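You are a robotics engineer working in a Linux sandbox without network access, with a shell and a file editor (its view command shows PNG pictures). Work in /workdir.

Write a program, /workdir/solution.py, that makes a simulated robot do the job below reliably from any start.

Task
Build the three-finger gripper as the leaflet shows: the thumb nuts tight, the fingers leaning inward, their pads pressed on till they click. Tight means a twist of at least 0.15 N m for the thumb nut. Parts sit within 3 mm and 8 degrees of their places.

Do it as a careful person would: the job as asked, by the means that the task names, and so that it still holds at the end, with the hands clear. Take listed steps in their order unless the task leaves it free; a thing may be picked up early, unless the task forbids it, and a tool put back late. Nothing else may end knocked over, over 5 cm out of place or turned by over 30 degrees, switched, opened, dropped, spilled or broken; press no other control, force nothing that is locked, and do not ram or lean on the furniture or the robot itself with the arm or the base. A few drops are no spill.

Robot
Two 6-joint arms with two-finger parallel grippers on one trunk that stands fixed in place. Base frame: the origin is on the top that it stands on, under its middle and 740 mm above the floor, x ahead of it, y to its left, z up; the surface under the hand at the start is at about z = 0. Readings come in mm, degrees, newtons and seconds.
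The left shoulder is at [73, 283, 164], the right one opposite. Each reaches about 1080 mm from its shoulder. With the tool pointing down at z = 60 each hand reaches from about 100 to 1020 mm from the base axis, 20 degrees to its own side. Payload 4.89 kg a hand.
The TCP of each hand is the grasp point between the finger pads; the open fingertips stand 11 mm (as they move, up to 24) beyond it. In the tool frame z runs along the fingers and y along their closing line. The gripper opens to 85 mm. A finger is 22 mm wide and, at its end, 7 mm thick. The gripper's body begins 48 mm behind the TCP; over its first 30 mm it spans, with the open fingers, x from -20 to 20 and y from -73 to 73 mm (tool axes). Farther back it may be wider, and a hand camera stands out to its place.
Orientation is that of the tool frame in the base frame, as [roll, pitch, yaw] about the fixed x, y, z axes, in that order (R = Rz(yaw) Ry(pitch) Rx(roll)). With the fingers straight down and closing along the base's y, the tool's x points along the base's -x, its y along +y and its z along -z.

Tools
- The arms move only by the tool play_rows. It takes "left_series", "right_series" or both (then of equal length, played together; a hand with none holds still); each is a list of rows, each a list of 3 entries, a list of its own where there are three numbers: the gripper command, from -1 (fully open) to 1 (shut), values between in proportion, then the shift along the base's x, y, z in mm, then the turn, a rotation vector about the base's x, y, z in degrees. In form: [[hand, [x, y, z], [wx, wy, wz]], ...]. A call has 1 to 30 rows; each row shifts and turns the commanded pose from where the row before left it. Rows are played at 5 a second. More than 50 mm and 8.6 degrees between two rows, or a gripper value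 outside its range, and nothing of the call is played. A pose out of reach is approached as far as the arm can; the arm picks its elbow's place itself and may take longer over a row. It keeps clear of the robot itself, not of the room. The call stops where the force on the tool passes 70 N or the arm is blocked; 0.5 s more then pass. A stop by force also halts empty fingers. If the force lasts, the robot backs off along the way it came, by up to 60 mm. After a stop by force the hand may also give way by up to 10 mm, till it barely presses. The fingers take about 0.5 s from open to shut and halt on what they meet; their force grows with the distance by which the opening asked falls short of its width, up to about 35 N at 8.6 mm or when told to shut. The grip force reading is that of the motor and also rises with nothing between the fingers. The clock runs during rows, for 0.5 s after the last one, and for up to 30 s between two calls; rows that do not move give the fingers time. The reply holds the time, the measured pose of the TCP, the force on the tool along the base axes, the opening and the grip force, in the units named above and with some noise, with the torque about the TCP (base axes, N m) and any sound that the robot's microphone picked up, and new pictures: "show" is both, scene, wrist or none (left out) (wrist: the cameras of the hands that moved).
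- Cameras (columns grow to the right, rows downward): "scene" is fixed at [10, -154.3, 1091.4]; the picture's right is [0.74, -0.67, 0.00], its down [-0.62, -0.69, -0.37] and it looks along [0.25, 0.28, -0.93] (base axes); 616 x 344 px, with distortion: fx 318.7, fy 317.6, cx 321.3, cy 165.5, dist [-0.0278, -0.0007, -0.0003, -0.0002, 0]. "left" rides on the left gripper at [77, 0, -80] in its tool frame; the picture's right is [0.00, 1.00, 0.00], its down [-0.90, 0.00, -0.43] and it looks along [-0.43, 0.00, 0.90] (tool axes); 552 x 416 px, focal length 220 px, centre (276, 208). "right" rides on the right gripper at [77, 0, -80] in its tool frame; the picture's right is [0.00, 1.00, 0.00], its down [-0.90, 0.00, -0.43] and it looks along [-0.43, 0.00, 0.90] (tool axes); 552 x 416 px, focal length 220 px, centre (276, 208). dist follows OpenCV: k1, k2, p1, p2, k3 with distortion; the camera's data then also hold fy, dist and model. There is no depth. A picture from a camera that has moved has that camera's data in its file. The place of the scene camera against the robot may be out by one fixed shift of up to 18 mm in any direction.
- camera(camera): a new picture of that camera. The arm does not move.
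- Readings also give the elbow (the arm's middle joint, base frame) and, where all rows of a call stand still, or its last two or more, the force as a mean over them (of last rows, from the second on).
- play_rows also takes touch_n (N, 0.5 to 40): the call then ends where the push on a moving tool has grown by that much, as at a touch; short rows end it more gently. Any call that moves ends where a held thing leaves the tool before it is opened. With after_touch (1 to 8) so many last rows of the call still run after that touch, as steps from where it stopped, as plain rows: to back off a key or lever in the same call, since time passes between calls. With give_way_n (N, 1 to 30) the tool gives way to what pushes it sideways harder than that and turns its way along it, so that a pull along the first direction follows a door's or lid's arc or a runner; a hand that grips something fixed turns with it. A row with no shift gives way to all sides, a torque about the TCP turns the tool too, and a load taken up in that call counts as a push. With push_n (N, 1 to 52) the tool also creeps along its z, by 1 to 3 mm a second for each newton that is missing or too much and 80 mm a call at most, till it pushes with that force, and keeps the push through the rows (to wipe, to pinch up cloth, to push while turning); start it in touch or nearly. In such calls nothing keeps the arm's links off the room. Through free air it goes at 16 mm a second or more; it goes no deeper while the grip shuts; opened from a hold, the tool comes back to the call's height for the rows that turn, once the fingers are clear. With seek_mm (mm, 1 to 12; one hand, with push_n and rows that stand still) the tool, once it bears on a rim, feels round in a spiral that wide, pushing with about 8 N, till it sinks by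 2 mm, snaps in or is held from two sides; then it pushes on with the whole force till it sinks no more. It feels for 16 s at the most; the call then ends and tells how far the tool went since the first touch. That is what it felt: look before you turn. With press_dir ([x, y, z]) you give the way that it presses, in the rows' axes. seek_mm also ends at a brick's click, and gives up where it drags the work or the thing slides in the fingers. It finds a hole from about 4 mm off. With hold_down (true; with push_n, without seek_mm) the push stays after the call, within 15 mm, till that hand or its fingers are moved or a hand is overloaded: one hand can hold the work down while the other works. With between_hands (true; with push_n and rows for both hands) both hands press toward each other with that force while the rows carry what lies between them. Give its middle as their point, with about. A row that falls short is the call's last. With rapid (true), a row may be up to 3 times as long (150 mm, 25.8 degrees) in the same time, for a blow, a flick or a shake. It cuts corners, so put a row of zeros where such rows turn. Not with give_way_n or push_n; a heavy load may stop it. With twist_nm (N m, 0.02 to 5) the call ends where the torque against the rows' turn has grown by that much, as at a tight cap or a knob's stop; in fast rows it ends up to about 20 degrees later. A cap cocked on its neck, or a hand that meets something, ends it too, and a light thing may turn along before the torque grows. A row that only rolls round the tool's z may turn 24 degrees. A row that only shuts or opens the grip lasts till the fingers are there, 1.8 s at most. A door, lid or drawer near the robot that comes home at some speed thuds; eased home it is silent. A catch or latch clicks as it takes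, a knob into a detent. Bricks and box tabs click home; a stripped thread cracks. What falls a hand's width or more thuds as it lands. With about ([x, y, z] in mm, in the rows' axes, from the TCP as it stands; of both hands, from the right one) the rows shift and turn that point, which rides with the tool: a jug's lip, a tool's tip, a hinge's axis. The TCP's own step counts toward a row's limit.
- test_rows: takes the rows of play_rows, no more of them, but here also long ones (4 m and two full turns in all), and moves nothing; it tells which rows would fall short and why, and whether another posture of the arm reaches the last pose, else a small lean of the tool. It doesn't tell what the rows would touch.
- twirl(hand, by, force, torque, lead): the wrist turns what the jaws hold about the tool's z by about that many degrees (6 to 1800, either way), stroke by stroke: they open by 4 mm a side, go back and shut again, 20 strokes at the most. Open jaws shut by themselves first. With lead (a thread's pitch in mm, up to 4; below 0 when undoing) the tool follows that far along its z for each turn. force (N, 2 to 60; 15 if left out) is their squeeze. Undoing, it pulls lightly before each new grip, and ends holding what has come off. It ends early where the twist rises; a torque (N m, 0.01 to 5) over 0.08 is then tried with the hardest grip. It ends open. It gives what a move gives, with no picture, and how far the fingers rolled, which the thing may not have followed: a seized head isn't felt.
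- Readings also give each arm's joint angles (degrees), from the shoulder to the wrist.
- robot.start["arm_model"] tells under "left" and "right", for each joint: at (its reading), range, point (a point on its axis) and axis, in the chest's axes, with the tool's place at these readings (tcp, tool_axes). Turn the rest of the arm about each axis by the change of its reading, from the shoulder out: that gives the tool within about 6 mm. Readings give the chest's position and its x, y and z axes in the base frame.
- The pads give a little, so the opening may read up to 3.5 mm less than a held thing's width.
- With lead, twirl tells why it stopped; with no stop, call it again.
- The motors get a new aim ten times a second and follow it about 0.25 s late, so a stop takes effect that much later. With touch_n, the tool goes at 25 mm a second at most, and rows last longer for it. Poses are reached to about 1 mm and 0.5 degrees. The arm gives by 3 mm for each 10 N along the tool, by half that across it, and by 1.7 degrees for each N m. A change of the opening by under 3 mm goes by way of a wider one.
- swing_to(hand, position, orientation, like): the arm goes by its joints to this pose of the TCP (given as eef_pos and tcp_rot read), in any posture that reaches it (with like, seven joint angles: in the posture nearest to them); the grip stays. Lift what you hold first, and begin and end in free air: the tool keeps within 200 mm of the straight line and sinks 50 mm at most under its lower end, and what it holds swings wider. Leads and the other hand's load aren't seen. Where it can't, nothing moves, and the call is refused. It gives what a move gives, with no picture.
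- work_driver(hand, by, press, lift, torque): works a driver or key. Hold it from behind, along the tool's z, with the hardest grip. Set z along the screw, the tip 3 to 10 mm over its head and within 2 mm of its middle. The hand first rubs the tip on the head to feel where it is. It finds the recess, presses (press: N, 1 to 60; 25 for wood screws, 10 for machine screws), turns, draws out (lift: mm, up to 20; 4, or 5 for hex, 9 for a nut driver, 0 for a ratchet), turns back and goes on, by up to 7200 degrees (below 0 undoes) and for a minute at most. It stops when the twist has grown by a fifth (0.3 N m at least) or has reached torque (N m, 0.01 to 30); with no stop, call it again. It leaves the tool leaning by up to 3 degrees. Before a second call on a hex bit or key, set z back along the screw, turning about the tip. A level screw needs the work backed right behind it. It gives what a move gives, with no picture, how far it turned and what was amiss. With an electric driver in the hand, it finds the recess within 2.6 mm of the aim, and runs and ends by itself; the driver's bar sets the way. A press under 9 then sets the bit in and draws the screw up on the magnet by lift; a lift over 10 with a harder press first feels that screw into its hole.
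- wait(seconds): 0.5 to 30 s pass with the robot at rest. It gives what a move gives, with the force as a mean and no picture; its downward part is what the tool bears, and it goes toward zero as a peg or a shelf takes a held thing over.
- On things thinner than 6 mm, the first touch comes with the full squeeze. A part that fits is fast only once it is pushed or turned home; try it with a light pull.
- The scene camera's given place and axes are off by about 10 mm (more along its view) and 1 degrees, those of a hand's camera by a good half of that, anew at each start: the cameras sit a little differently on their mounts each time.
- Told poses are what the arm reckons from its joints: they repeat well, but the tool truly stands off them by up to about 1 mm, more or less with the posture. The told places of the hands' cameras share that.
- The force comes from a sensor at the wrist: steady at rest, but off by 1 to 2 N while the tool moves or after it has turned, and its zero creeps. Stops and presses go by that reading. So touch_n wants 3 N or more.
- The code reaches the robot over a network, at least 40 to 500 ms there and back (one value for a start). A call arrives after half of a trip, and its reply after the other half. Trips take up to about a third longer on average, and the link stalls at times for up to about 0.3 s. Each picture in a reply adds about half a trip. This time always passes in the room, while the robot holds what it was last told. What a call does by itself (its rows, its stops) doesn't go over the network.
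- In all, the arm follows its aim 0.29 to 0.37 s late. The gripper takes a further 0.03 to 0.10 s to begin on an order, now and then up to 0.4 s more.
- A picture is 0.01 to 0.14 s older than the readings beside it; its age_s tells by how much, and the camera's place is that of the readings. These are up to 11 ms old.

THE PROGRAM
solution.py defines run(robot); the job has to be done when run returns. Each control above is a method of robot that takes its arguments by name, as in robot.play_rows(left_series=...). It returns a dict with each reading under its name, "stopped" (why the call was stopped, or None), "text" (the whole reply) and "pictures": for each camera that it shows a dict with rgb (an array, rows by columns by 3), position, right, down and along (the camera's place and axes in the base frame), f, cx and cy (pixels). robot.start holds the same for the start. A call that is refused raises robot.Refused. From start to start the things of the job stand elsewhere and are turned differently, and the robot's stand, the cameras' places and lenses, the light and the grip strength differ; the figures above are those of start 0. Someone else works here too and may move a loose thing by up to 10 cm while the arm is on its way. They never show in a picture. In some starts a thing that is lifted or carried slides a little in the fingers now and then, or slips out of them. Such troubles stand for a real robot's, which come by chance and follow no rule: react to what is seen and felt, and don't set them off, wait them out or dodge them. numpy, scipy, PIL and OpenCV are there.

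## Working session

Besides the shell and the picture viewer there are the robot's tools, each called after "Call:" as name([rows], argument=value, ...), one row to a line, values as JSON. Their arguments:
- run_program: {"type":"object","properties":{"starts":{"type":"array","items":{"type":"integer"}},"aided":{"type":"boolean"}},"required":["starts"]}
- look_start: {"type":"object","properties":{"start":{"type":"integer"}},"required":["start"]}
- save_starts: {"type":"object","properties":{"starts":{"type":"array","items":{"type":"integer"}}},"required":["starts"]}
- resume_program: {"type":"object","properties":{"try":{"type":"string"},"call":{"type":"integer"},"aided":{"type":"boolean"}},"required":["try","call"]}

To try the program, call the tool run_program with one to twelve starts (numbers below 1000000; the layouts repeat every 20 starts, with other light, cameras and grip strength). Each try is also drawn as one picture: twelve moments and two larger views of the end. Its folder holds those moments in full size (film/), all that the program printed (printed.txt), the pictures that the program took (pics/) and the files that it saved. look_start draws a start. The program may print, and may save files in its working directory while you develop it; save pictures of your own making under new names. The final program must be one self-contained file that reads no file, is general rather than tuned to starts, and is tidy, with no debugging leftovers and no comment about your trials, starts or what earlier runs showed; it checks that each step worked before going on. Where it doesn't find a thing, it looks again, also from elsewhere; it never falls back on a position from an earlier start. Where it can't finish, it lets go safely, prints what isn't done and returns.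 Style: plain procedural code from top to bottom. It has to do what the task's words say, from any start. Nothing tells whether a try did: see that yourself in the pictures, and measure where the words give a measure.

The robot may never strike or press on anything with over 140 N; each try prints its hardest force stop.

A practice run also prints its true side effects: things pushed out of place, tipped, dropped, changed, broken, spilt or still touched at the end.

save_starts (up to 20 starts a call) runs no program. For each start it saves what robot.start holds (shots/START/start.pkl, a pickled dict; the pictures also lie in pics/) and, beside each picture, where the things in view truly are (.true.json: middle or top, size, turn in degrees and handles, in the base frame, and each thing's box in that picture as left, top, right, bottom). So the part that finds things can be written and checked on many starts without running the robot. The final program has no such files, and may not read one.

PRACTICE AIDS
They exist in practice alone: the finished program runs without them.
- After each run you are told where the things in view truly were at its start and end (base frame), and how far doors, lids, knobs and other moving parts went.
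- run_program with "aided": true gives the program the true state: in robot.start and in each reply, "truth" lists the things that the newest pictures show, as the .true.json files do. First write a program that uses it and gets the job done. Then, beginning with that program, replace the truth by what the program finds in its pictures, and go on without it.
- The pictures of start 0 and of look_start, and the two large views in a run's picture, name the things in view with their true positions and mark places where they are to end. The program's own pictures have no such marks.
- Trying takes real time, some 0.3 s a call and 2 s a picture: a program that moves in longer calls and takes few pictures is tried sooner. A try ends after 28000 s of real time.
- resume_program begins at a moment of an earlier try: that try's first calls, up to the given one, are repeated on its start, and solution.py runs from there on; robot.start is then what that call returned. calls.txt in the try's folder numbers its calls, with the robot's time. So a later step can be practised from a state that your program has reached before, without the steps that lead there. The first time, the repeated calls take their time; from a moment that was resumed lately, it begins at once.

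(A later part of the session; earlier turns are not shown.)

```bash
cd /workdir && ls . dev src && wc -l src/*.py && cat src/10_shapes.py src/20_fit.py
```

```text
.:
dev
pics
runs
shots
solution.py
src
start0
tmp

dev:
base.py
cv.py
debug.py
e1.py
e2.py
e3.py
e4.py
e5.py
e6.py
e7.py
ed.py
f1.py
f2.py
f3.py
g1.py
g2.py
geo.py
lg.sh
ls.sh
mk.py
mont.py
mp.py
off.py
sl.py
st.py
t1.py
t2.py
t3.py
t3b.py
t4.py
t5.py
t6.py
t7.py
vw.py
x1.py
x2.py
x3.py

src:
10_shapes.py
20_fit.py
30_colour.py
40_move.py
50_survey.py
60_handle.py
70_build.py
  206 src/10_shapes.py
  134 src/20_fit.py
  185 src/30_colour.py
  228 src/40_move.py
  113 src/50_survey.py
  235 src/60_handle.py
  209 src/70_build.py
 1310 total
"""Builds the three-finger gripper in the leaflet's order.

Lengths are in mm and angles in degrees. A pose is a 4 x 4 matrix. A part's own frame has
its origin in the middle of its foot and z up when it stands as it is fitted.
"""
import functools
import math

import cv2
import numpy as np
from scipy import ndimage
from scipy.spatial.transform import Rotation


# ---------------------------------------------------------------- poses

def shift(x=0.0, y=0.0, z=0.0):
    pose = np.eye(4)
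    pose[:3, 3] = x, y, z
    return pose


def turn(x=0.0, y=0.0, z=0.0):
    pose = np.eye(4)
    pose[:3, :3] = cv2.Rodrigues(np.radians([x, y, z]))[0]
    return pose


def turn_of(pose):
    return Rotation.from_matrix(pose[:3, :3]).as_rotvec(degrees=True)


def inverse(pose):
    return np.linalg.inv(pose)


def apply(pose, points):
    return np.asarray(points, float) @ pose[:3, :3].T + pose[:3, 3]


def unit(vectors):
    return vectors / (np.linalg.norm(vectors, axis=-1, keepdims=True) + 1e-12)


def wrap(angle, period=360):
    return (angle + period / 2) % period - period / 2


def heading(pose):
    return math.degrees(math.atan2(pose[1, 0], pose[0, 0]))


def lean(pose):
    return math.degrees(math.acos(np.clip(pose[2, 2], -1, 1)))


def apart(a, b):
    return math.hypot(a[0, 3] - b[0, 3], a[1, 3] - b[1, 3])


# ---------------------------------------------------------------- the kit

def rod(z0, z1, radius, top=None, x=0, angle=0, cut=False):
    """An upright cylinder or cone."""
    return dict(round=True, z=(z0, z1), size=np.array([radius, top or radius], float),
                pose=turn(z=angle) @ shift(x), cut=cut)


def block(z0, z1, foot, top=None, angle=0, cut=False):
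    """A block between two rectangles, each given as (least x, greatest x, half width)."""
    return dict(round=False, z=(z0, z1), size=np.array([foot, top or foot], float),
                pose=turn(z=angle), cut=cut)


STUDS = (0, 120, 240)
SLOTS = (60, 180, 300)
SHAPES = {
    'housing': [rod(0, 52, 56), rod(12, 52, 22.5, cut=True)]
    + [block(40, 52, (15, 52, 8.5), angle=a, cut=True) for a in SLOTS]
    + [rod(52, 69, 2.4, x=44, angle=a) for a in STUDS],
    'liner': [rod(0, 27.7, 21.8), rod(0, 27.7, 18.6, cut=True)],
    'piston': [rod(0, 13.7, 18.2), rod(13.7, 28, 7.8), rod(28, 52, 4.9)],
    'cone': [rod(0, 2.7, 15.8), rod(2.7, 11.6, 15.8, 10), rod(11.6, 23.3, 10), rod(0, 23.3, 5.1, cut=True)],
    'jaw': [block(0, 11.7, (-16.6, 16.6, 7.8)), block(11.7, 31.6, (3.9, 15.3, 4.7))],
    'plate': [rod(0, 5, 33), rod(5, 18.8, 14.4)]
    + [block(0, 5, (20, 44, 10.5), angle=a) for a in STUDS]
    + [rod(0, 5, 10.5, x=44, angle=a) for a in STUDS]
    + [rod(0, 5, 3.6, x=44, angle=a, cut=True) for a in STUDS] + [rod(0, 18.8, 11, cut=True)],
    'nut': [rod(0, 5.2, 6.6), rod(5.2, 17.8, 10.2), rod(0, 17.8, 2.8, cut=True)],
    'finger': [block(0, 17, (-10, 10, 9)), block(17, 23, (-10, 10, 7), (-10, 13.4, 7)),
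               block(23, 36.6, (-10, 13.4, 7), (1.4, 21, 7)), block(36.6, 42.7, (1.4, 21, 7), (6.5, 21, 7)),
               rod(42.7, 51.3, 3.2, x=14)],
    'pad': [rod(0, 17.8, 8.3), rod(0, 10, 3.5, cut=True)],
}
ROUND = ('liner', 'piston', 'cone', 'nut', 'pad')
PERIOD = {'housing': 120, 'plate': 120, 'jaw': 360, 'finger': 360}
# The turns about x or y after which a part can lie still other than upright.
FALLEN = {'housing': [], 'liner': [(0, 90)], 'piston': [(0, 90), (0, 109)], 'cone': [(0, 106), (0, 180)],
          'jaw': [(90, 0), (-90, 0), (0, 90), (0, -90), (0, -136)], 'plate': [(0, 180)],
          'nut': [(0, 90), (0, 53), (0, 180)], 'pad': [(0, 90), (0, 180)],
          'finger': [(94, 0), (-94, 0), (0, 74), (0, -121)]}


def inside(kind, points):
    solid = np.zeros(points.shape[:-1], bool)
    for piece in SHAPES[kind]:
        z0, z1 = piece['z']
        level = (points[..., 2] >= z0) & (points[..., 2] <= z1)
        x, y, z = apply(inverse(piece['pose']), points[level]).T
        foot, top = piece['size']
        size = foot + np.multiply.outer((z - z0) / (z1 - z0), top - foot)
        if piece['round']:
            level[level] = np.hypot(x, y) <= size
        else:
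            level[level] = (x >= size[:, 0]) & (x <= size[:, 1]) & (abs(y) <= size[:, 2])
        solid[level] = not piece['cut']
    return solid


def line(a, b):
    """Points along a straight edge, each followed by the edge's direction."""
    count = max(2, int(np.linalg.norm(b - a) / 1.3))
    points = a + np.outer((np.arange(count) + 0.5) / count, b - a)
    return np.hstack([points, np.tile(unit(b - a), (count, 1))])


def solid_share(kind, edge):
    """How much of a tiny ring round each edge point lies within the part."""
    across = unit(np.cross(edge[:, 3:], [0.31, 0.47, 0.83]))
    angles = np.arange(24)[:, None, None] * np.pi / 12
    ring = across * np.cos(angles) + np.cross(edge[:, 3:], across) * np.sin(angles)
    return inside(kind, edge[:, :3] + 0.15 * ring).mean(0)


@functools.cache
def creases(kind):
    edges = []
    for piece in SHAPES[kind]:
        corners = []
        for z, size in zip(piece['z'], piece['size']):
            if piece['round']:
                a = np.linspace(0, 2 * np.pi, max(12, int(4.8 * size)), endpoint=False)
                circle = np.c_[size * np.cos(a), size * np.sin(a), z + 0 * a] + piece['pose'][:3, 3]
                edges.append(np.c_[circle, -np.sin(a), np.cos(a), 0 * a])
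            else:
                x0, x1, y = size
                corners.append(apply(piece['pose'], [[x0, -y, z], [x1, -y, z], [x1, y, z], [x0, y, z]]))
                edges += [line(corners[-1][i - 1], corners[-1][i]) for i in range(4)]
        edges += [line(a, b) for a, b in zip(*corners)]
    edge = np.vstack(edges)
    share = solid_share(kind, edge)
    return edge[(share > 0.05) & (share < 0.95) & (abs(share - 0.5) > 0.05)]


def outline(kind, eye):
    """The edges that an eye at this place in the part's frame sees."""
    flanks = [np.empty((0, 6))]
    for piece in SHAPES[kind]:
        (z0, z1), (foot, top), axis = piece['z'], piece['size'], piece['pose'][:3, 3]
        if not piece['round'] or piece['cut']:
            continue
        x, y, z = eye - axis
        graze = (foot + (top - foot) * (z - z0) / (z1 - z0)) / (math.hypot(x, y) + 1e-9)
        for side in (-1, 1) if abs(graze) < 1 else ():
            a = math.atan2(y, x) + side * math.acos(graze)
            out = np.array([math.cos(a), math.sin(a), 0])
            flanks.append(line(axis + foot * out + [0, 0, z0], axis + top * out + [0, 0, z1]))
    flank = np.vstack(flanks)
    edge = np.vstack([creases(kind), flank[solid_share(kind, flank) < 0.8]])
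    steps = np.r_[0.6:6:0.8, 6:70:2][:, None, None]
    return edge[~inside(kind, edge[:, :3] + steps * unit(eye - edge[:, :3])).any(0)]


def grain(kind):
    return {'housing': 2.5, 'plate': 1.6}.get(kind, 1.0)


@functools.cache
def skin(kind):
    """Points all over the part's surface, and the outward normals there."""
    step = grain(kind)
    low, high = creases(kind)[:, :3].min(0), creases(kind)[:, :3].max(0)
    axes = [np.arange(a - 2.5 * step, b + 3 * step, step) for a, b in zip(low, high)]
    grid = np.stack(np.meshgrid(*axes, indexing='ij'), -1)
    solid = inside(kind, grid)
    surface = solid & ~ndimage.binary_erosion(solid, np.ones((3, 3, 3)))
    slope = np.stack(np.gradient(ndimage.gaussian_filter(solid.astype(float), 0.7)), -1)
    return grid[surface], -unit(slope[surface])


@functools.cache
def middle(kind):
    """The centre of mass."""
    low, high = creases(kind)[:, :3].min(0), creases(kind)[:, :3].max(0)
    grid = np.stack(np.meshgrid(*np.linspace(low, high, 40).T), -1)
    return grid[inside(kind, grid)].mean(0) * [kind in ('jaw', 'finger'), 0, 1]


@functools.cache
def rests(kind):
    """The poses in which the part can lie on a table, its middle over the origin; upright first."""
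    poses = []
    for about_x, about_y in [(0, 0), *FALLEN[kind]]:
        pose = turn(about_x, about_y) @ shift(*-middle(kind))
        poses.append(shift(z=-apply(pose, creases(kind)[:, :3])[:, 2].min()) @ pose)
    return poses
# ---------------------------------------------------------------- fitting shapes to pictures

MOUNT = {}      # per hand: how the camera truly sits against its told place


def make_view(hand, picture, tool, opening):
    told = np.eye(4)
    told[:3] = np.c_[picture['right'], picture['down'], picture['along'], picture['position']]
    rgb = np.asarray(picture['rgb'])
    view = dict(hand=hand, told=told, tool=tool, opening=opening, rgb=rgb, f=picture['f'],
                centre=np.array([picture['cx'], picture['cy']]) - 0.5,
                tone=cv2.GaussianBlur(16 * np.sqrt(rgb.astype(np.float32)), (0, 0), 0.7))
    view['free'] = in_sight(view)
    view['colours'] = sort_colours(view)
    return view


def nudge(x):
    return shift(*x[:3]) @ turn(*x[3:6])


def camera(view):
    return view['told'] @ MOUNT[view['hand']]


def project(view, points, eye=None):
    local = apply(inverse(camera(view) if eye is None else eye), points)
    return local[..., :2] / np.maximum(local[..., 2:], 1) * view['f'] + view['centre']


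def on_plane(view, pixels, z):
    eye = camera(view)
    flat = (np.asarray(pixels, float) - view['centre']) / view['f']
    rays = flat @ eye[:3, :2].T + eye[:3, 2]
    return eye[:3, 3] + rays * (z - eye[2, 3]) / np.minimum(rays[..., 2:], -0.05)


def tip_reach(opening):
    """How far the fingertips stand beyond the TCP."""
    return math.sqrt(57.5 ** 2 - (opening / 2 - 5.5) ** 2) - 33


def in_sight(view):
    """The pixels that the hand's own fingers do not cover."""
    mask = np.ones(view['rgb'].shape[:2], np.uint8)
    gap, tip = view['opening'] / 2 - 1, tip_reach(view['opening']) + 1.5
    for side in (-1, 1):
        for depth, inner, outer, z0, z1 in ((12, gap, gap + 17, tip, tip - 42),
                                            (21, gap + 4, gap + 36, tip - 36, tip - 60),
                                            (22, 0, 76, -48, -60), (21, gap + 4, 76, tip - 50, -60)):
            corners = [[x, side * y, z] for x in (-depth, depth) for y in (inner, outer) for z in (z0, z1)]
            pixels = project(view, apply(view['tool'], corners))
            cv2.fillConvexPoly(mask, cv2.convexHull(np.round(pixels).astype(np.int32)), 0)
    mask[:3] = mask[-3:] = mask[:, :3] = mask[:, -3:] = 0
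    return mask


def sample(image, pixels, how=cv2.INTER_LINEAR):
    return cv2.remap(image, pixels.astype(np.float32), None, how)


def find_edges(view, kind, pose, reach, others=()):
    """For each visible edge point of the shape: the picture's edge within reach pixels of it."""
    eye = camera(view)[:3, 3]
    edge = outline(kind, apply(inverse(pose), eye))
    points = apply(pose, edge[:, :3])
    pixels = project(view, points)
    seen = sample(view['free'], pixels[None], cv2.INTER_NEAREST)[0] > 0
    rays = points + np.r_[1.5:70:1.5][:, None, None] * unit(eye - points)
    for other, place in others:
        seen &= ~inside(other, apply(inverse(place), rays)).any(0)
    if seen.sum() < 8:
        return None
    edge, pixels = edge[seen], pixels[seen]
    along = project(view, apply(pose, edge[:, :3] + 0.1 * edge[:, 3:])) - pixels
    length = np.linalg.norm(along, axis=1)
    along = unit(along)
    normal = along[:, ::-1] * [1, -1]
    steps = np.arange(-reach - 1, reach + 1.01, 0.5)
    across = pixels[:, None] + normal[:, None] * steps[:, None]
    profile = sum(sample(view['tone'], across + k * along[:, None], cv2.INTER_CUBIC) for k in (-1, 0, 1)) / 3
    slope = np.linalg.norm(profile[:, 2:] - profile[:, :-2], axis=2)
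    before, here, after, steps = slope[:, :-2], slope[:, 1:-1], slope[:, 2:], steps[2:-2]
    peaks = here * (here >= before) * (here >= after)
    best = np.arange(len(edge)), (peaks * np.exp(-(steps / reach) ** 2)).argmax(1)
    bend = np.minimum(before[best] - 2 * here[best] + after[best], -1e-6)
    offset = steps[best[1]] + 0.25 * np.clip((before[best] - after[best]) / bend, -1, 1)
    return dict(view=view, points=points[seen], normal=normal, offset=offset,
                found=pixels + normal * offset[:, None], length=length / length.max(),
                strength=np.clip((peaks[best] - 2) / 12, 0, 1))


def fit(group, views, slack, reaches=(4, 3, 2, 1.5), frame=None, others=(), mount_slack=(0,) * 6):
    """Moves a rigid group of (kind, pose) onto the edges in the views.

    slack tells how far it may well be off along and about the axes of frame; others may hide it.
    With mount_slack the seat of the camera is corrected too. Gives the motion and the share of
    the edges that were found.
    """
    frame = shift(*group[0][1][:3, 3]) if frame is None else frame
    scale = np.r_[slack, mount_slack]
    free, x = np.flatnonzero(scale), np.zeros(12)
    seats, motion = dict(MOUNT), np.eye(4)

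    def misses(x):
        change = frame @ nudge(x[:6]) @ inverse(motion @ frame)
        return np.concatenate([
            ((project(m['view'], apply(change, m['points']),
                      m['view']['told'] @ seats[m['view']['hand']] @ nudge(x[6:]))
              - m['found']) * m['normal']).sum(1) for m in matches])

    for reach in reaches:
        moved = [(kind, motion @ pose) for kind, pose in group]
        matches = [find_edges(view, *member, reach, moved[:i] + moved[i + 1:] + list(others))
                   for view in views for i, member in enumerate(moved)]
        matches = [m for m in matches if m]
        if not matches:
            return motion, 0.0
        strength = np.concatenate([m['strength'] for m in matches])
        length = np.concatenate([m['length'] for m in matches])
        miss = misses(x)
        slopes = np.array([misses(x + 1e-3 * np.eye(12)[i]) - miss for i in free]).T / 1e-3
        step = np.zeros(len(free))
        for _ in range(10):
            weight = strength * length / (1 + ((miss + slopes @ step) / (0.3 * reach)) ** 2)
            system = slopes.T @ (slopes * weight[:, None]) + np.diag(scale[free] ** -2.0)
            step = -np.linalg.solve(system, slopes.T @ (weight * miss) + x[free] / scale[free] ** 2)
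        x[free] += step
        motion = frame @ nudge(x[:6]) @ inverse(frame)
        MOUNT[views[0]['hand']] = seats[views[0]['hand']] @ nudge(x[6:])
    close = np.exp(-((miss + slopes @ step) / 1.2) ** 2)
    return motion, float(np.average(close * np.minimum(2 * strength, 1), weights=length))
```

```bash
cd /workdir && cat src/30_colour.py src/40_move.py
```

```text
# ---------------------------------------------------------------- finding parts on the table

TABLE, GREY, DULL, BLACK, BRASS, ORANGE, BLUE, HIDDEN = range(8)
# Per kind: its colour, and the one that shade, gloss or blur may turn that into.
PAINT = {'housing': (GREY, BLACK), 'piston': (GREY, BLACK), 'finger': (GREY, HIDDEN),
         'cone': (BLACK, GREY), 'jaw': (BLACK, GREY), 'liner': (BRASS, BLACK),
         'nut': (BRASS, BLACK), 'pad': (ORANGE, BRASS), 'plate': (BLUE, BLACK)}
ON_TABLE = (4, 4, 0, 0, 0, 8)


def against_table(view):
    """Per pixel: brightness, redness and blueness (logarithmic) less those of the table nearby."""
    logs = np.log(cv2.GaussianBlur(view['rgb'].astype(np.float32), (0, 0), 0.7) + 12)
    tint = np.dstack([logs[..., 1], logs[..., 0] - logs[..., 1], logs[..., 2] - logs[..., 1]])
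    coarse = cv2.resize(tint, None, fx=0.25, fy=0.25, interpolation=cv2.INTER_AREA)
    free = cv2.resize(view['free'], coarse.shape[1::-1], interpolation=cv2.INTER_NEAREST) > 0
    light, red, blue = coarse.transpose(2, 0, 1)
    green = free & (red < -0.08) & (red + blue < -0.18) & (abs(red - blue) < 0.35) & (light > 3.9)
    table = np.median(coarse[green if green.any() else free], axis=0) + 0 * coarse
    for spread, margin in ((25, 0.11), (14, 0.07), (8, 0.05)):
        off = coarse - table
        plain = (free & (np.hypot(off[..., 1], off[..., 2]) < margin) & (abs(off[..., 0]) < 5 * margin))
        plain = plain.astype(np.float32)
        table += (cv2.GaussianBlur(off * plain[..., None], (0, 0), spread)
                  / (cv2.GaussianBlur(plain, (0, 0), spread)[..., None] + 0.02))
    return tint - cv2.resize(table, tint.shape[1::-1])


def sort_colours(view):
    light, red, blue = against_table(view).transpose(2, 0, 1)
    colours = np.full(light.shape, TABLE, np.uint8)
    colours[0.83 * red + 0.55 * blue > 0.11] = GREY
    colours[(colours == GREY) & (light < -0.15)] = DULL
    colours[light + 0.6 * np.clip(red - blue, -0.05, 0.1) < -0.56] = BLACK
    colours[(blue < -0.1) & (red - blue > 0.22)] = BRASS
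    colours[red > 0.48] = ORANGE
    colours[(blue > 0.15) & (blue - red > 0.33)] = BLUE
    colours[view['free'] == 0] = HIDDEN
    return colours


def colours_for(view, paint):
    """Dull grey is bare metal in the shade, or else the gloss on blackened steel."""
    return np.where(view['colours'] == DULL, np.uint8(BLACK if paint == BLACK else GREY), view['colours'])


def overlap(view, kind, pose, search=0):
    """Lays the shape's shadow picture over the colours, shifted by up to search mm.

    Gives the pose that matches best, and how many pixels speak for and against it.
    """
    points, normals = skin(kind)
    points, normals = apply(pose, points), normals @ pose[:3, :3].T
    eye = camera(view)
    depth = (points - eye[:3, 3]) @ eye[:3, 2]
    rays = unit(points - eye[:3, 3])
    mirrored = rays[:, 2] - 2 * (rays * normals).sum(1) * normals[:, 2]
    paint, shade = PAINT[kind]
    shows_paint = (mirrored > 0.2) | (paint != GREY)    # bare metal may mirror the table
    per_mm = view['f'] / max(depth.min(), 30)
    cell = max(1.0, 1.4 * grain(kind) * per_mm)
    rim, wander = max(3, round((16 if paint == BLACK else 7) * per_mm / cell)), round(search * per_mm / cell)
    cells = np.round(project(view, points) / cell).astype(int)
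    corner = cells.min(0) - rim
    columns, rows = (cells - corner).T
    zones = np.zeros((rows.max() + rim + 1, columns.max() + rim + 1), np.uint8)
    order = np.argsort(-depth)
    zones[rows[order], columns[order]] = 1 + shows_paint[order]
    gap = cv2.distanceTransform((zones == 0).astype(np.uint8), cv2.DIST_L2, 3)
    grid = np.indices(np.add(zones.shape, 2 * wander)).transpose(1, 2, 0)[..., ::-1]
    colours = cv2.remap(colours_for(view, paint), ((grid + corner - wander) * cell).astype(np.float32), None,
                        cv2.INTER_NEAREST, borderValue=HIDDEN)

    def count(weights, zone):
        return cv2.matchTemplate(weights.astype(np.float32), zone.astype(np.float32), cv2.TM_CCORR)

    wrong = ((colours != paint) & (colours != HIDDEN)) * np.where(colours == shade, 0.3, 1)
    pro = count(colours == paint, zones > 0)
    contra = count(wrong, zones == 2) + count(colours == paint, (gap > 1.5) & (gap <= rim))
    contra += count((colours != paint) & (colours != HIDDEN) & (colours != TABLE), 0.3 * (zones == 1))
    best = np.unravel_index((pro / (pro + contra + 5)).argmax(), pro.shape)
    centre = points[shows_paint].mean(0) if shows_paint.any() else points.mean(0)
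    there = on_plane(view, project(view, centre) + cell * (np.array(best[::-1]) - wander), centre[2])
    return shift(*(there - centre)) @ pose, float(pro[best]), float(contra[best])


def view_worth(view, point):
    """How well a view shows a place; 0 where it does not."""
    ring = point + 14 * np.array([[1, 0, 0], [-1, 0, 0], [0, 1, 0], [0, -1, 0], [0, 0, 1.5]])
    ray = camera(view)[:3, 3] - point
    if not sample(view['free'], project(view, ring)[None], cv2.INTER_NEAREST).all():
        return 0.0
    return 100 * ray[2] ** 2 / np.linalg.norm(ray) ** 3


def best_views(views, point):
    rated = sorted(((view_worth(view, point), i) for i, view in enumerate(views)), reverse=True)
    return [views[i] for worth, i in rated[:3] if worth > 0.35 * rated[0][0]]


def judge(kind, pose, views, reaches=(4, 2.5, 1.5)):
    """Refines a supposed part in the views; gives it with a score up to 1."""
    motion, share = fit([(kind, pose)], views, ON_TABLE, reaches)
    pro, contra = np.sum([overlap(view, kind, motion @ pose)[1:] for view in views], axis=0)
    return dict(kind=kind, pose=motion @ pose, score=math.sqrt(share) * pro / (pro + contra + 5))


def blobs(view):
    """Patches of a part's colour and size that lie on the table."""
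    found = []
    for paint in (GREY, BLACK, BRASS, ORANGE, BLUE):
        mask = (colours_for(view, paint) == paint).astype(np.uint8)
        mask = cv2.morphologyEx(mask, cv2.MORPH_OPEN, np.ones((2, 2) if paint == BRASS else (3, 3)))
        number, labels, boxes, centres = cv2.connectedComponentsWithStats(mask)
        for i in range(1, number):
            x, y, width, height, pixels = boxes[i]
            point = on_plane(view, centres[i], 15)
            area = pixels * (apply(inverse(camera(view)), point)[2] / view['f']) ** 2
            window = np.s_[max(0, y - 5):y + height + 5, max(0, x - 5):x + width + 5]
            gap = cv2.distanceTransform((labels[window] != i).astype(np.uint8), cv2.DIST_L2, 3)
            around = view['colours'][window][(gap > 2) & (gap <= 5)]
            worth = view_worth(view, point)
            if pixels >= 16 and 90 < area < 30000 and worth > 0.09 and np.mean(around == TABLE) > 0.35:
                found.append(dict(view=view, paint=paint, pixel=centres[i], point=point, area=area,
                                  worth=worth))
    return found


def identify(blob, views, kinds, ways):
    """The part that explains a blob best; ways picks from its resting poses."""
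    view, views, guesses = blob['view'], best_views(views, blob['point']), []
    for kind in kinds:
        least, most = {'housing': (4500, 30000), 'plate': (1500, 9000)}.get(kind, (0, 3500))
        if PAINT[kind][0] != blob['paint']:
            continue
        for rest in rests(kind)[ways] if least < blob['area'] < most else ():
            x, y, _ = on_plane(view, blob['pixel'], 0.7 * apply(rest, creases(kind)[:, :3])[:, 2].max())
            period = 1 if kind in ROUND and abs(rest[2, 2]) > 0.99 else PERIOD.get(kind, 360)
            tries = [overlap(view, kind, shift(x, y) @ turn(z=yaw) @ rest, 12)
                     for yaw in range(0, period, 15 if period == 360 else 10)]
            tries = sorted(((pro / (pro + contra + 5), pose) for pose, pro, contra in tries),
                           key=lambda entry: -entry[0])
            keep = 12 if kind == 'housing' else 5 if lean(rest) < 1 else 2
            guesses += [(match, kind, pose) for match, pose in tries[:keep]]
    bar = max([0.3] + [match - 0.22 for match, _, _ in guesses])
    things = [judge(kind, pose, views) for match, kind, pose in guesses if match > bar]
    return sorted(things, key=belief)[-1:]


def belief(thing):
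    """Parts that stand upright get the benefit of the doubt."""
    return thing['score'] - 0.08 * (lean(thing['pose']) > 5)


def covers(thing, blob):
    pixels = project(blob['view'], apply(thing['pose'], creases(thing['kind'])[:, :3]))
    hull = cv2.convexHull(pixels.astype(np.float32))
    return cv2.pointPolygonTest(hull, tuple(map(float, blob['pixel'])), True) > -2


def centre_of(thing):
    return apply(thing['pose'], middle(thing['kind']))


def detect(views, kinds=tuple(SHAPES), near=None, radius=0, known=()):
    """The parts that the views show besides the known ones, if asked only those near a place."""
    things = []
    for blob in sorted((blob for view in views for blob in blobs(view)),
                       key=lambda blob: -blob['worth'] - (blob['area'] > 4500)):
        if near is not None and np.linalg.norm((blob['point'] - near)[:2]) > radius:
            continue
        if any(covers(thing, blob) for thing in [*known, *things] if thing['score'] > 0.55):
            continue
        guesses = identify(blob, views, kinds, slice(1))
        if not guesses or guesses[0]['score'] < 0.72:
            guesses += identify(blob, views, kinds, slice(1, None))
        things += [thing for thing in guesses if belief(thing) > 0.36]
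    kept = []
    for thing in sorted(things, key=lambda thing: -belief(thing) - (thing['kind'] == 'housing')):
        if all(np.linalg.norm((centre_of(thing) - centre_of(other))[:2])
               > {'housing': 62, 'plate': 36}.get(other['kind'], 17) for other in [*known, *kept]):
            kept.append(thing)
    return kept


# ---------------------------------------------------------------- what stands where

LOOSE = []      # the parts that lie about
HOUSING = {}    # per hand: where its camera sees the housing
BUILT = [('housing', np.eye(4))]    # all that is put together, with its pose in the housing's frame
CELL = 5
CELLS = np.stack(np.meshgrid(np.r_[-150:950:CELL], np.r_[-800:800:CELL], 0.0, indexing='ij'), -1)[:, :, 0]
SEEN = np.zeros(CELLS.shape[:2], bool)
BARE = np.zeros(CELLS.shape[:2], bool)


def distance(points, place):
    return np.linalg.norm((points - place)[..., :2], axis=-1)


def cells_of(points):
    cells = np.round((points[:, :2] - CELLS[0, 0, :2]) / CELL).astype(int)
    return tuple(np.clip(cells, 0, np.subtract(BARE.shape, 1)).T)


def assembly(hand):
    return [(kind, HOUSING[hand] @ seat) for kind, seat in BUILT]


def map_table(views):
    """Notes where the table is bare but for the kit."""
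    SEEN[:] = BARE[:] = False
    for view in views:
        colours = cv2.remap(view['colours'], project(view, CELLS).astype(np.float32), None,
                            cv2.INTER_NEAREST, borderValue=HIDDEN)
        SEEN[colours != HIDDEN] = BARE[colours == TABLE] = True
    for kind, pose in assembly('left')[:1] + [(thing['kind'], thing['pose']) for thing in LOOSE]:
        radius = np.linalg.norm(creases(kind)[:, :2], axis=1).max() + 6
        BARE[distance(CELLS, pose[:3, 3]) < radius] = True


def obstacles(hand, but=None):
    """Points on all that a hand may meet. Strange things count as tall if they are wide."""
    taken = SEEN & ~BARE
    wide = ndimage.binary_dilation(ndimage.distance_transform_edt(taken) * CELL > 45, np.ones((3, 3)), 11, taken)
    walls = CELLS[wide & ~ndimage.binary_erosion(wide)]
    clutter = CELLS[ndimage.binary_opening(taken & ~wide, np.ones((2, 2)))]
    parts = assembly(hand) + [(thing['kind'], thing['pose']) for thing in LOOSE if thing is not but]
    shoulder = arm_base(OTHER[hand]) + [52, 130 * SIDE[hand], 0]
    parked_arm = shoulder + [apply(turn(z=angle), [80, 0, 0]) for angle in range(0, 360, 10)]
    return np.vstack([walls + [0, 0, z] for z in range(0, 281, 20)]
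                     + [parked_arm + [0, 0, z] for z in range(-70, 400, 25)]
                     + [clutter + [0, 0, z] for z in (10, 25, 40)]
                     + [apply(pose, skin(kind)[0][::11]) for kind, pose in parts])


def hand_boxes(opening):
    """Opposite corners of the boxes that hold one half of the hand, in the tool's frame."""
    gap, tip = opening / 2, tip_reach(opening)
    return np.array([[[-11, gap, tip - 7], [11, gap + 7.5, tip]],
                     [[-11, gap, tip - 36], [11, gap + 14, tip - 7]],
                     [[-20, gap, tip - 50], [20, gap + 33, tip - 36]],
                     [[-20, gap, -48], [20, 73, tip - 50]],
                     [[-20, -1, -78], [20, 73, -48]],
                     [[-40, -1, -290], [40, 42, -78]],
                     [[30, -1, -115], [100, 35, -68]]])


def clearance(pose, opening, cloud, load=0):
    """The gap between the hand and the cloud; a load takes up that radius round the fingertips."""
    local = apply(inverse(pose), cloud[(abs(cloud[:, :2] - pose[:2, 3]) < 320).all(1)])
    local = local[(abs(local[:, :2]) < 150).all(1)]
    local[:, 1] = abs(local[:, 1])
    gaps = [np.linalg.norm(local - [0, 0, tip_reach(opening)], axis=1) - load] if load else []
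    for low, high in hand_boxes(opening):
        out = np.maximum(low - local, local - high)
        gaps.append(np.linalg.norm(np.maximum(out, 0), axis=1) + np.minimum(out.max(1), 0))
    return np.concatenate(gaps).min(initial=50)


def lowest(pose, opening):
    """The height of the hand's lowest corner."""
    low, high = hand_boxes(opening).transpose(1, 0, 2) * [pose[2, 0], -abs(pose[2, 1]), pose[2, 2]]
    return pose[2, 3] + np.minimum(low, high).sum(1).min()


# ---------------------------------------------------------------- moving the hands

SIDE = {'left': 1, 'right': -1}
OTHER = {'left': 'right', 'right': 'left'}
DOWN = np.diag([-1.0, 1, -1, 1])    # fingers down, camera towards the robot
WRIST, WRIST_OFFSET = 242, 133      # the wrist's distance from the TCP and from the arm's plane
HIGH = 370                          # at this height a hand clears all that stands on the table
PARKED = {hand: shift(555, 480 * side, HIGH) @ DOWN for hand, side in SIDE.items()}     # upper arm upright
NOW = {}        # the robot and its latest readings
AIM = {}        # per hand: the commanded pose
HEARD = []      # the sounds since it was last cleared
GAP = {}        # per hand: the commanded opening


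class Trouble(Exception):
    """A step did not go as it should."""


def call(control, **arguments):
    try:
        reply = getattr(NOW['robot'], control)(**arguments)
    except NOW['robot'].Refused as refusal:
        raise Trouble(f'{control} was refused: {refusal}') from refusal
    NOW.update(reply)
    HEARD.append(str(reply.get('heard', '')))


def tool(hand):
    pose = shift(*NOW[hand + '_eef_pos'])
    pose[:3, :3] = Rotation.from_euler('xyz', NOW[hand + '_tcp_rot'], degrees=True).as_matrix()
    return pose


def arm_base(hand):
    return NOW['chest position'] + np.dot(NOW['arm_model'][hand]['point'][0], NOW['chest axes'])


def rows_along(hand, path, stride=45, swing=8.4):
    rows = []
    for here, there in zip([AIM[hand], *path], path):
        move, spin = there[:3, 3] - here[:3, 3], turn_of(there @ inverse(here))
        count = max(1, math.ceil(np.linalg.norm(move) / stride), math.ceil(np.linalg.norm(spin) / swing))
        rows += [[1 - GAP[hand] / 42.5, (move / count).round(4).tolist(), (spin / count).round(4).tolist()]] * count
    return rows


def play(hand, path, stride=45, swing=8.4, **options):
    """Moves a hand through the poses; tells whether it got to the last."""
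    rows = rows_along(hand, [*path, path[-1]], stride, swing)
    for first in range(0, len(rows), 30):
        call('play_rows', **{hand + '_series': rows[first:first + 30]}, **options)
        if NOW['stopped']:
            break
    off = inverse(path[-1]) @ tool(hand)
    miss = max(np.linalg.norm(off[:3, 3]), 2 * np.linalg.norm(turn_of(off)))
    AIM[hand] = tool(hand) if NOW['stopped'] or miss > 1 else path[-1]
    return not NOW['stopped'] and miss < 4


def move(hand, path, **options):
    if not play(hand, path, **options):
        raise Trouble(f'the {hand} hand did not get to its aim ({NOW["stopped"] or "out of reach"})')


def settle(hand, pose):
    """Comes at a pose again and again until the hand stands right on it."""
    move(hand, [pose])
    for _ in range(5):
        off = tool(hand)[:3, 3] - pose[:3, 3]
        if math.hypot(*off[:2]) < 0.33:
            return
        AIM[hand] = shift(*0.5 * off) @ AIM[hand]
        move(hand, [shift(2.5, 0) @ pose, shift(0, 2.5) @ pose, pose])


def set_gap(hand, opening):
    GAP[hand] = opening
    play(hand, [AIM[hand]])
    return NOW[hand + '_grip_width']


def in_reach(hand, path):
    try:
        reply = NOW['robot'].test_rows(**{hand + '_series': rows_along(hand, path, 1000, 180)})
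    except NOW['robot'].Refused:
        return False
    return 'every row is in reach' in reply['text']


def arm_heading(hand, radius, bearing):
    return bearing + SIDE[hand] * math.degrees(math.asin(min(1, WRIST_OFFSET / radius)))


def posture(hand, pose):
    """The wrist's distance and bearing from the arm's base, its roll, and the tool's lean about two axes."""
    tilt = unit(np.cross([0, 0, -1], pose[:3, 2])) * lean(pose @ DOWN)
    x, y, _ = apply(pose, [0, 0, -WRIST]) - arm_base(hand)
    radius, bearing = math.hypot(x, y), math.degrees(math.atan2(y, x))
    ahead = arm_heading(hand, radius, bearing)
    roll = wrap(heading(turn(*-tilt) @ pose @ DOWN) - ahead)
    return np.array([radius, bearing, roll, *apply(turn(z=-ahead), tilt)[:2]])


def pose_at(hand, stance, height):
    radius, bearing, roll, sideways, inward = stance
    pose = turn(z=arm_heading(hand, radius, bearing)) @ turn(sideways, inward) @ turn(z=roll) @ DOWN
    x, y, _ = arm_base(hand) + apply(turn(z=bearing), [radius, 0, 0]) + WRIST * pose[:3, 2]
    return shift(x, y, height) @ pose


def handy(hand, pose):
    """Whether a pose is away from the joints' ends and keeps the forearm well off the table."""
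    radius, _, roll, _, inward = posture(hand, pose)
    return 215 < radius < 890 and abs(roll) < 160 and inward > lean(pose @ DOWN) - 85


def route(hand, start, end, cloud=None, load=0):
    """Up, round the arm's base as low as the cloud allows, and down."""
    a, b = posture(hand, start), posture(hand, end)
    for height in np.r_[max(start[2, 3], end[2, 3], 95 + load):HIGH:25, HIGH]:
        if cloud is None or all(clearance(pose_at(hand, stance, height), 50, cloud, load) > 15
                                for stance in np.linspace(a, b, 24)):
            break
    corners = 2 + int(max(abs(a - b)[1:] / [16, 45, 25, 25]))
    return [pose_at(hand, stance, height) for stance in np.linspace(a, b, corners)] + [end]


def park(hand):
    if not np.allclose(AIM[hand], PARKED[hand], atol=5):
        move(hand, route(hand, AIM[hand], PARKED[hand]))


def make_room(hand):
    park(OTHER[hand])


def travel(hand, end, load=0):
    make_room(hand)
    low = route(hand, AIM[hand], end, obstacles(hand), load)
    move(hand, low if in_reach(hand, low) else route(hand, AIM[hand], end))


def look(hand):
    call('play_rows', **{hand + '_series': rows_along(hand, [AIM[hand]])}, show='wrist')
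    return make_view(hand, NOW['pictures'][hand], tool(hand), NOW[hand + '_grip_width'])
```

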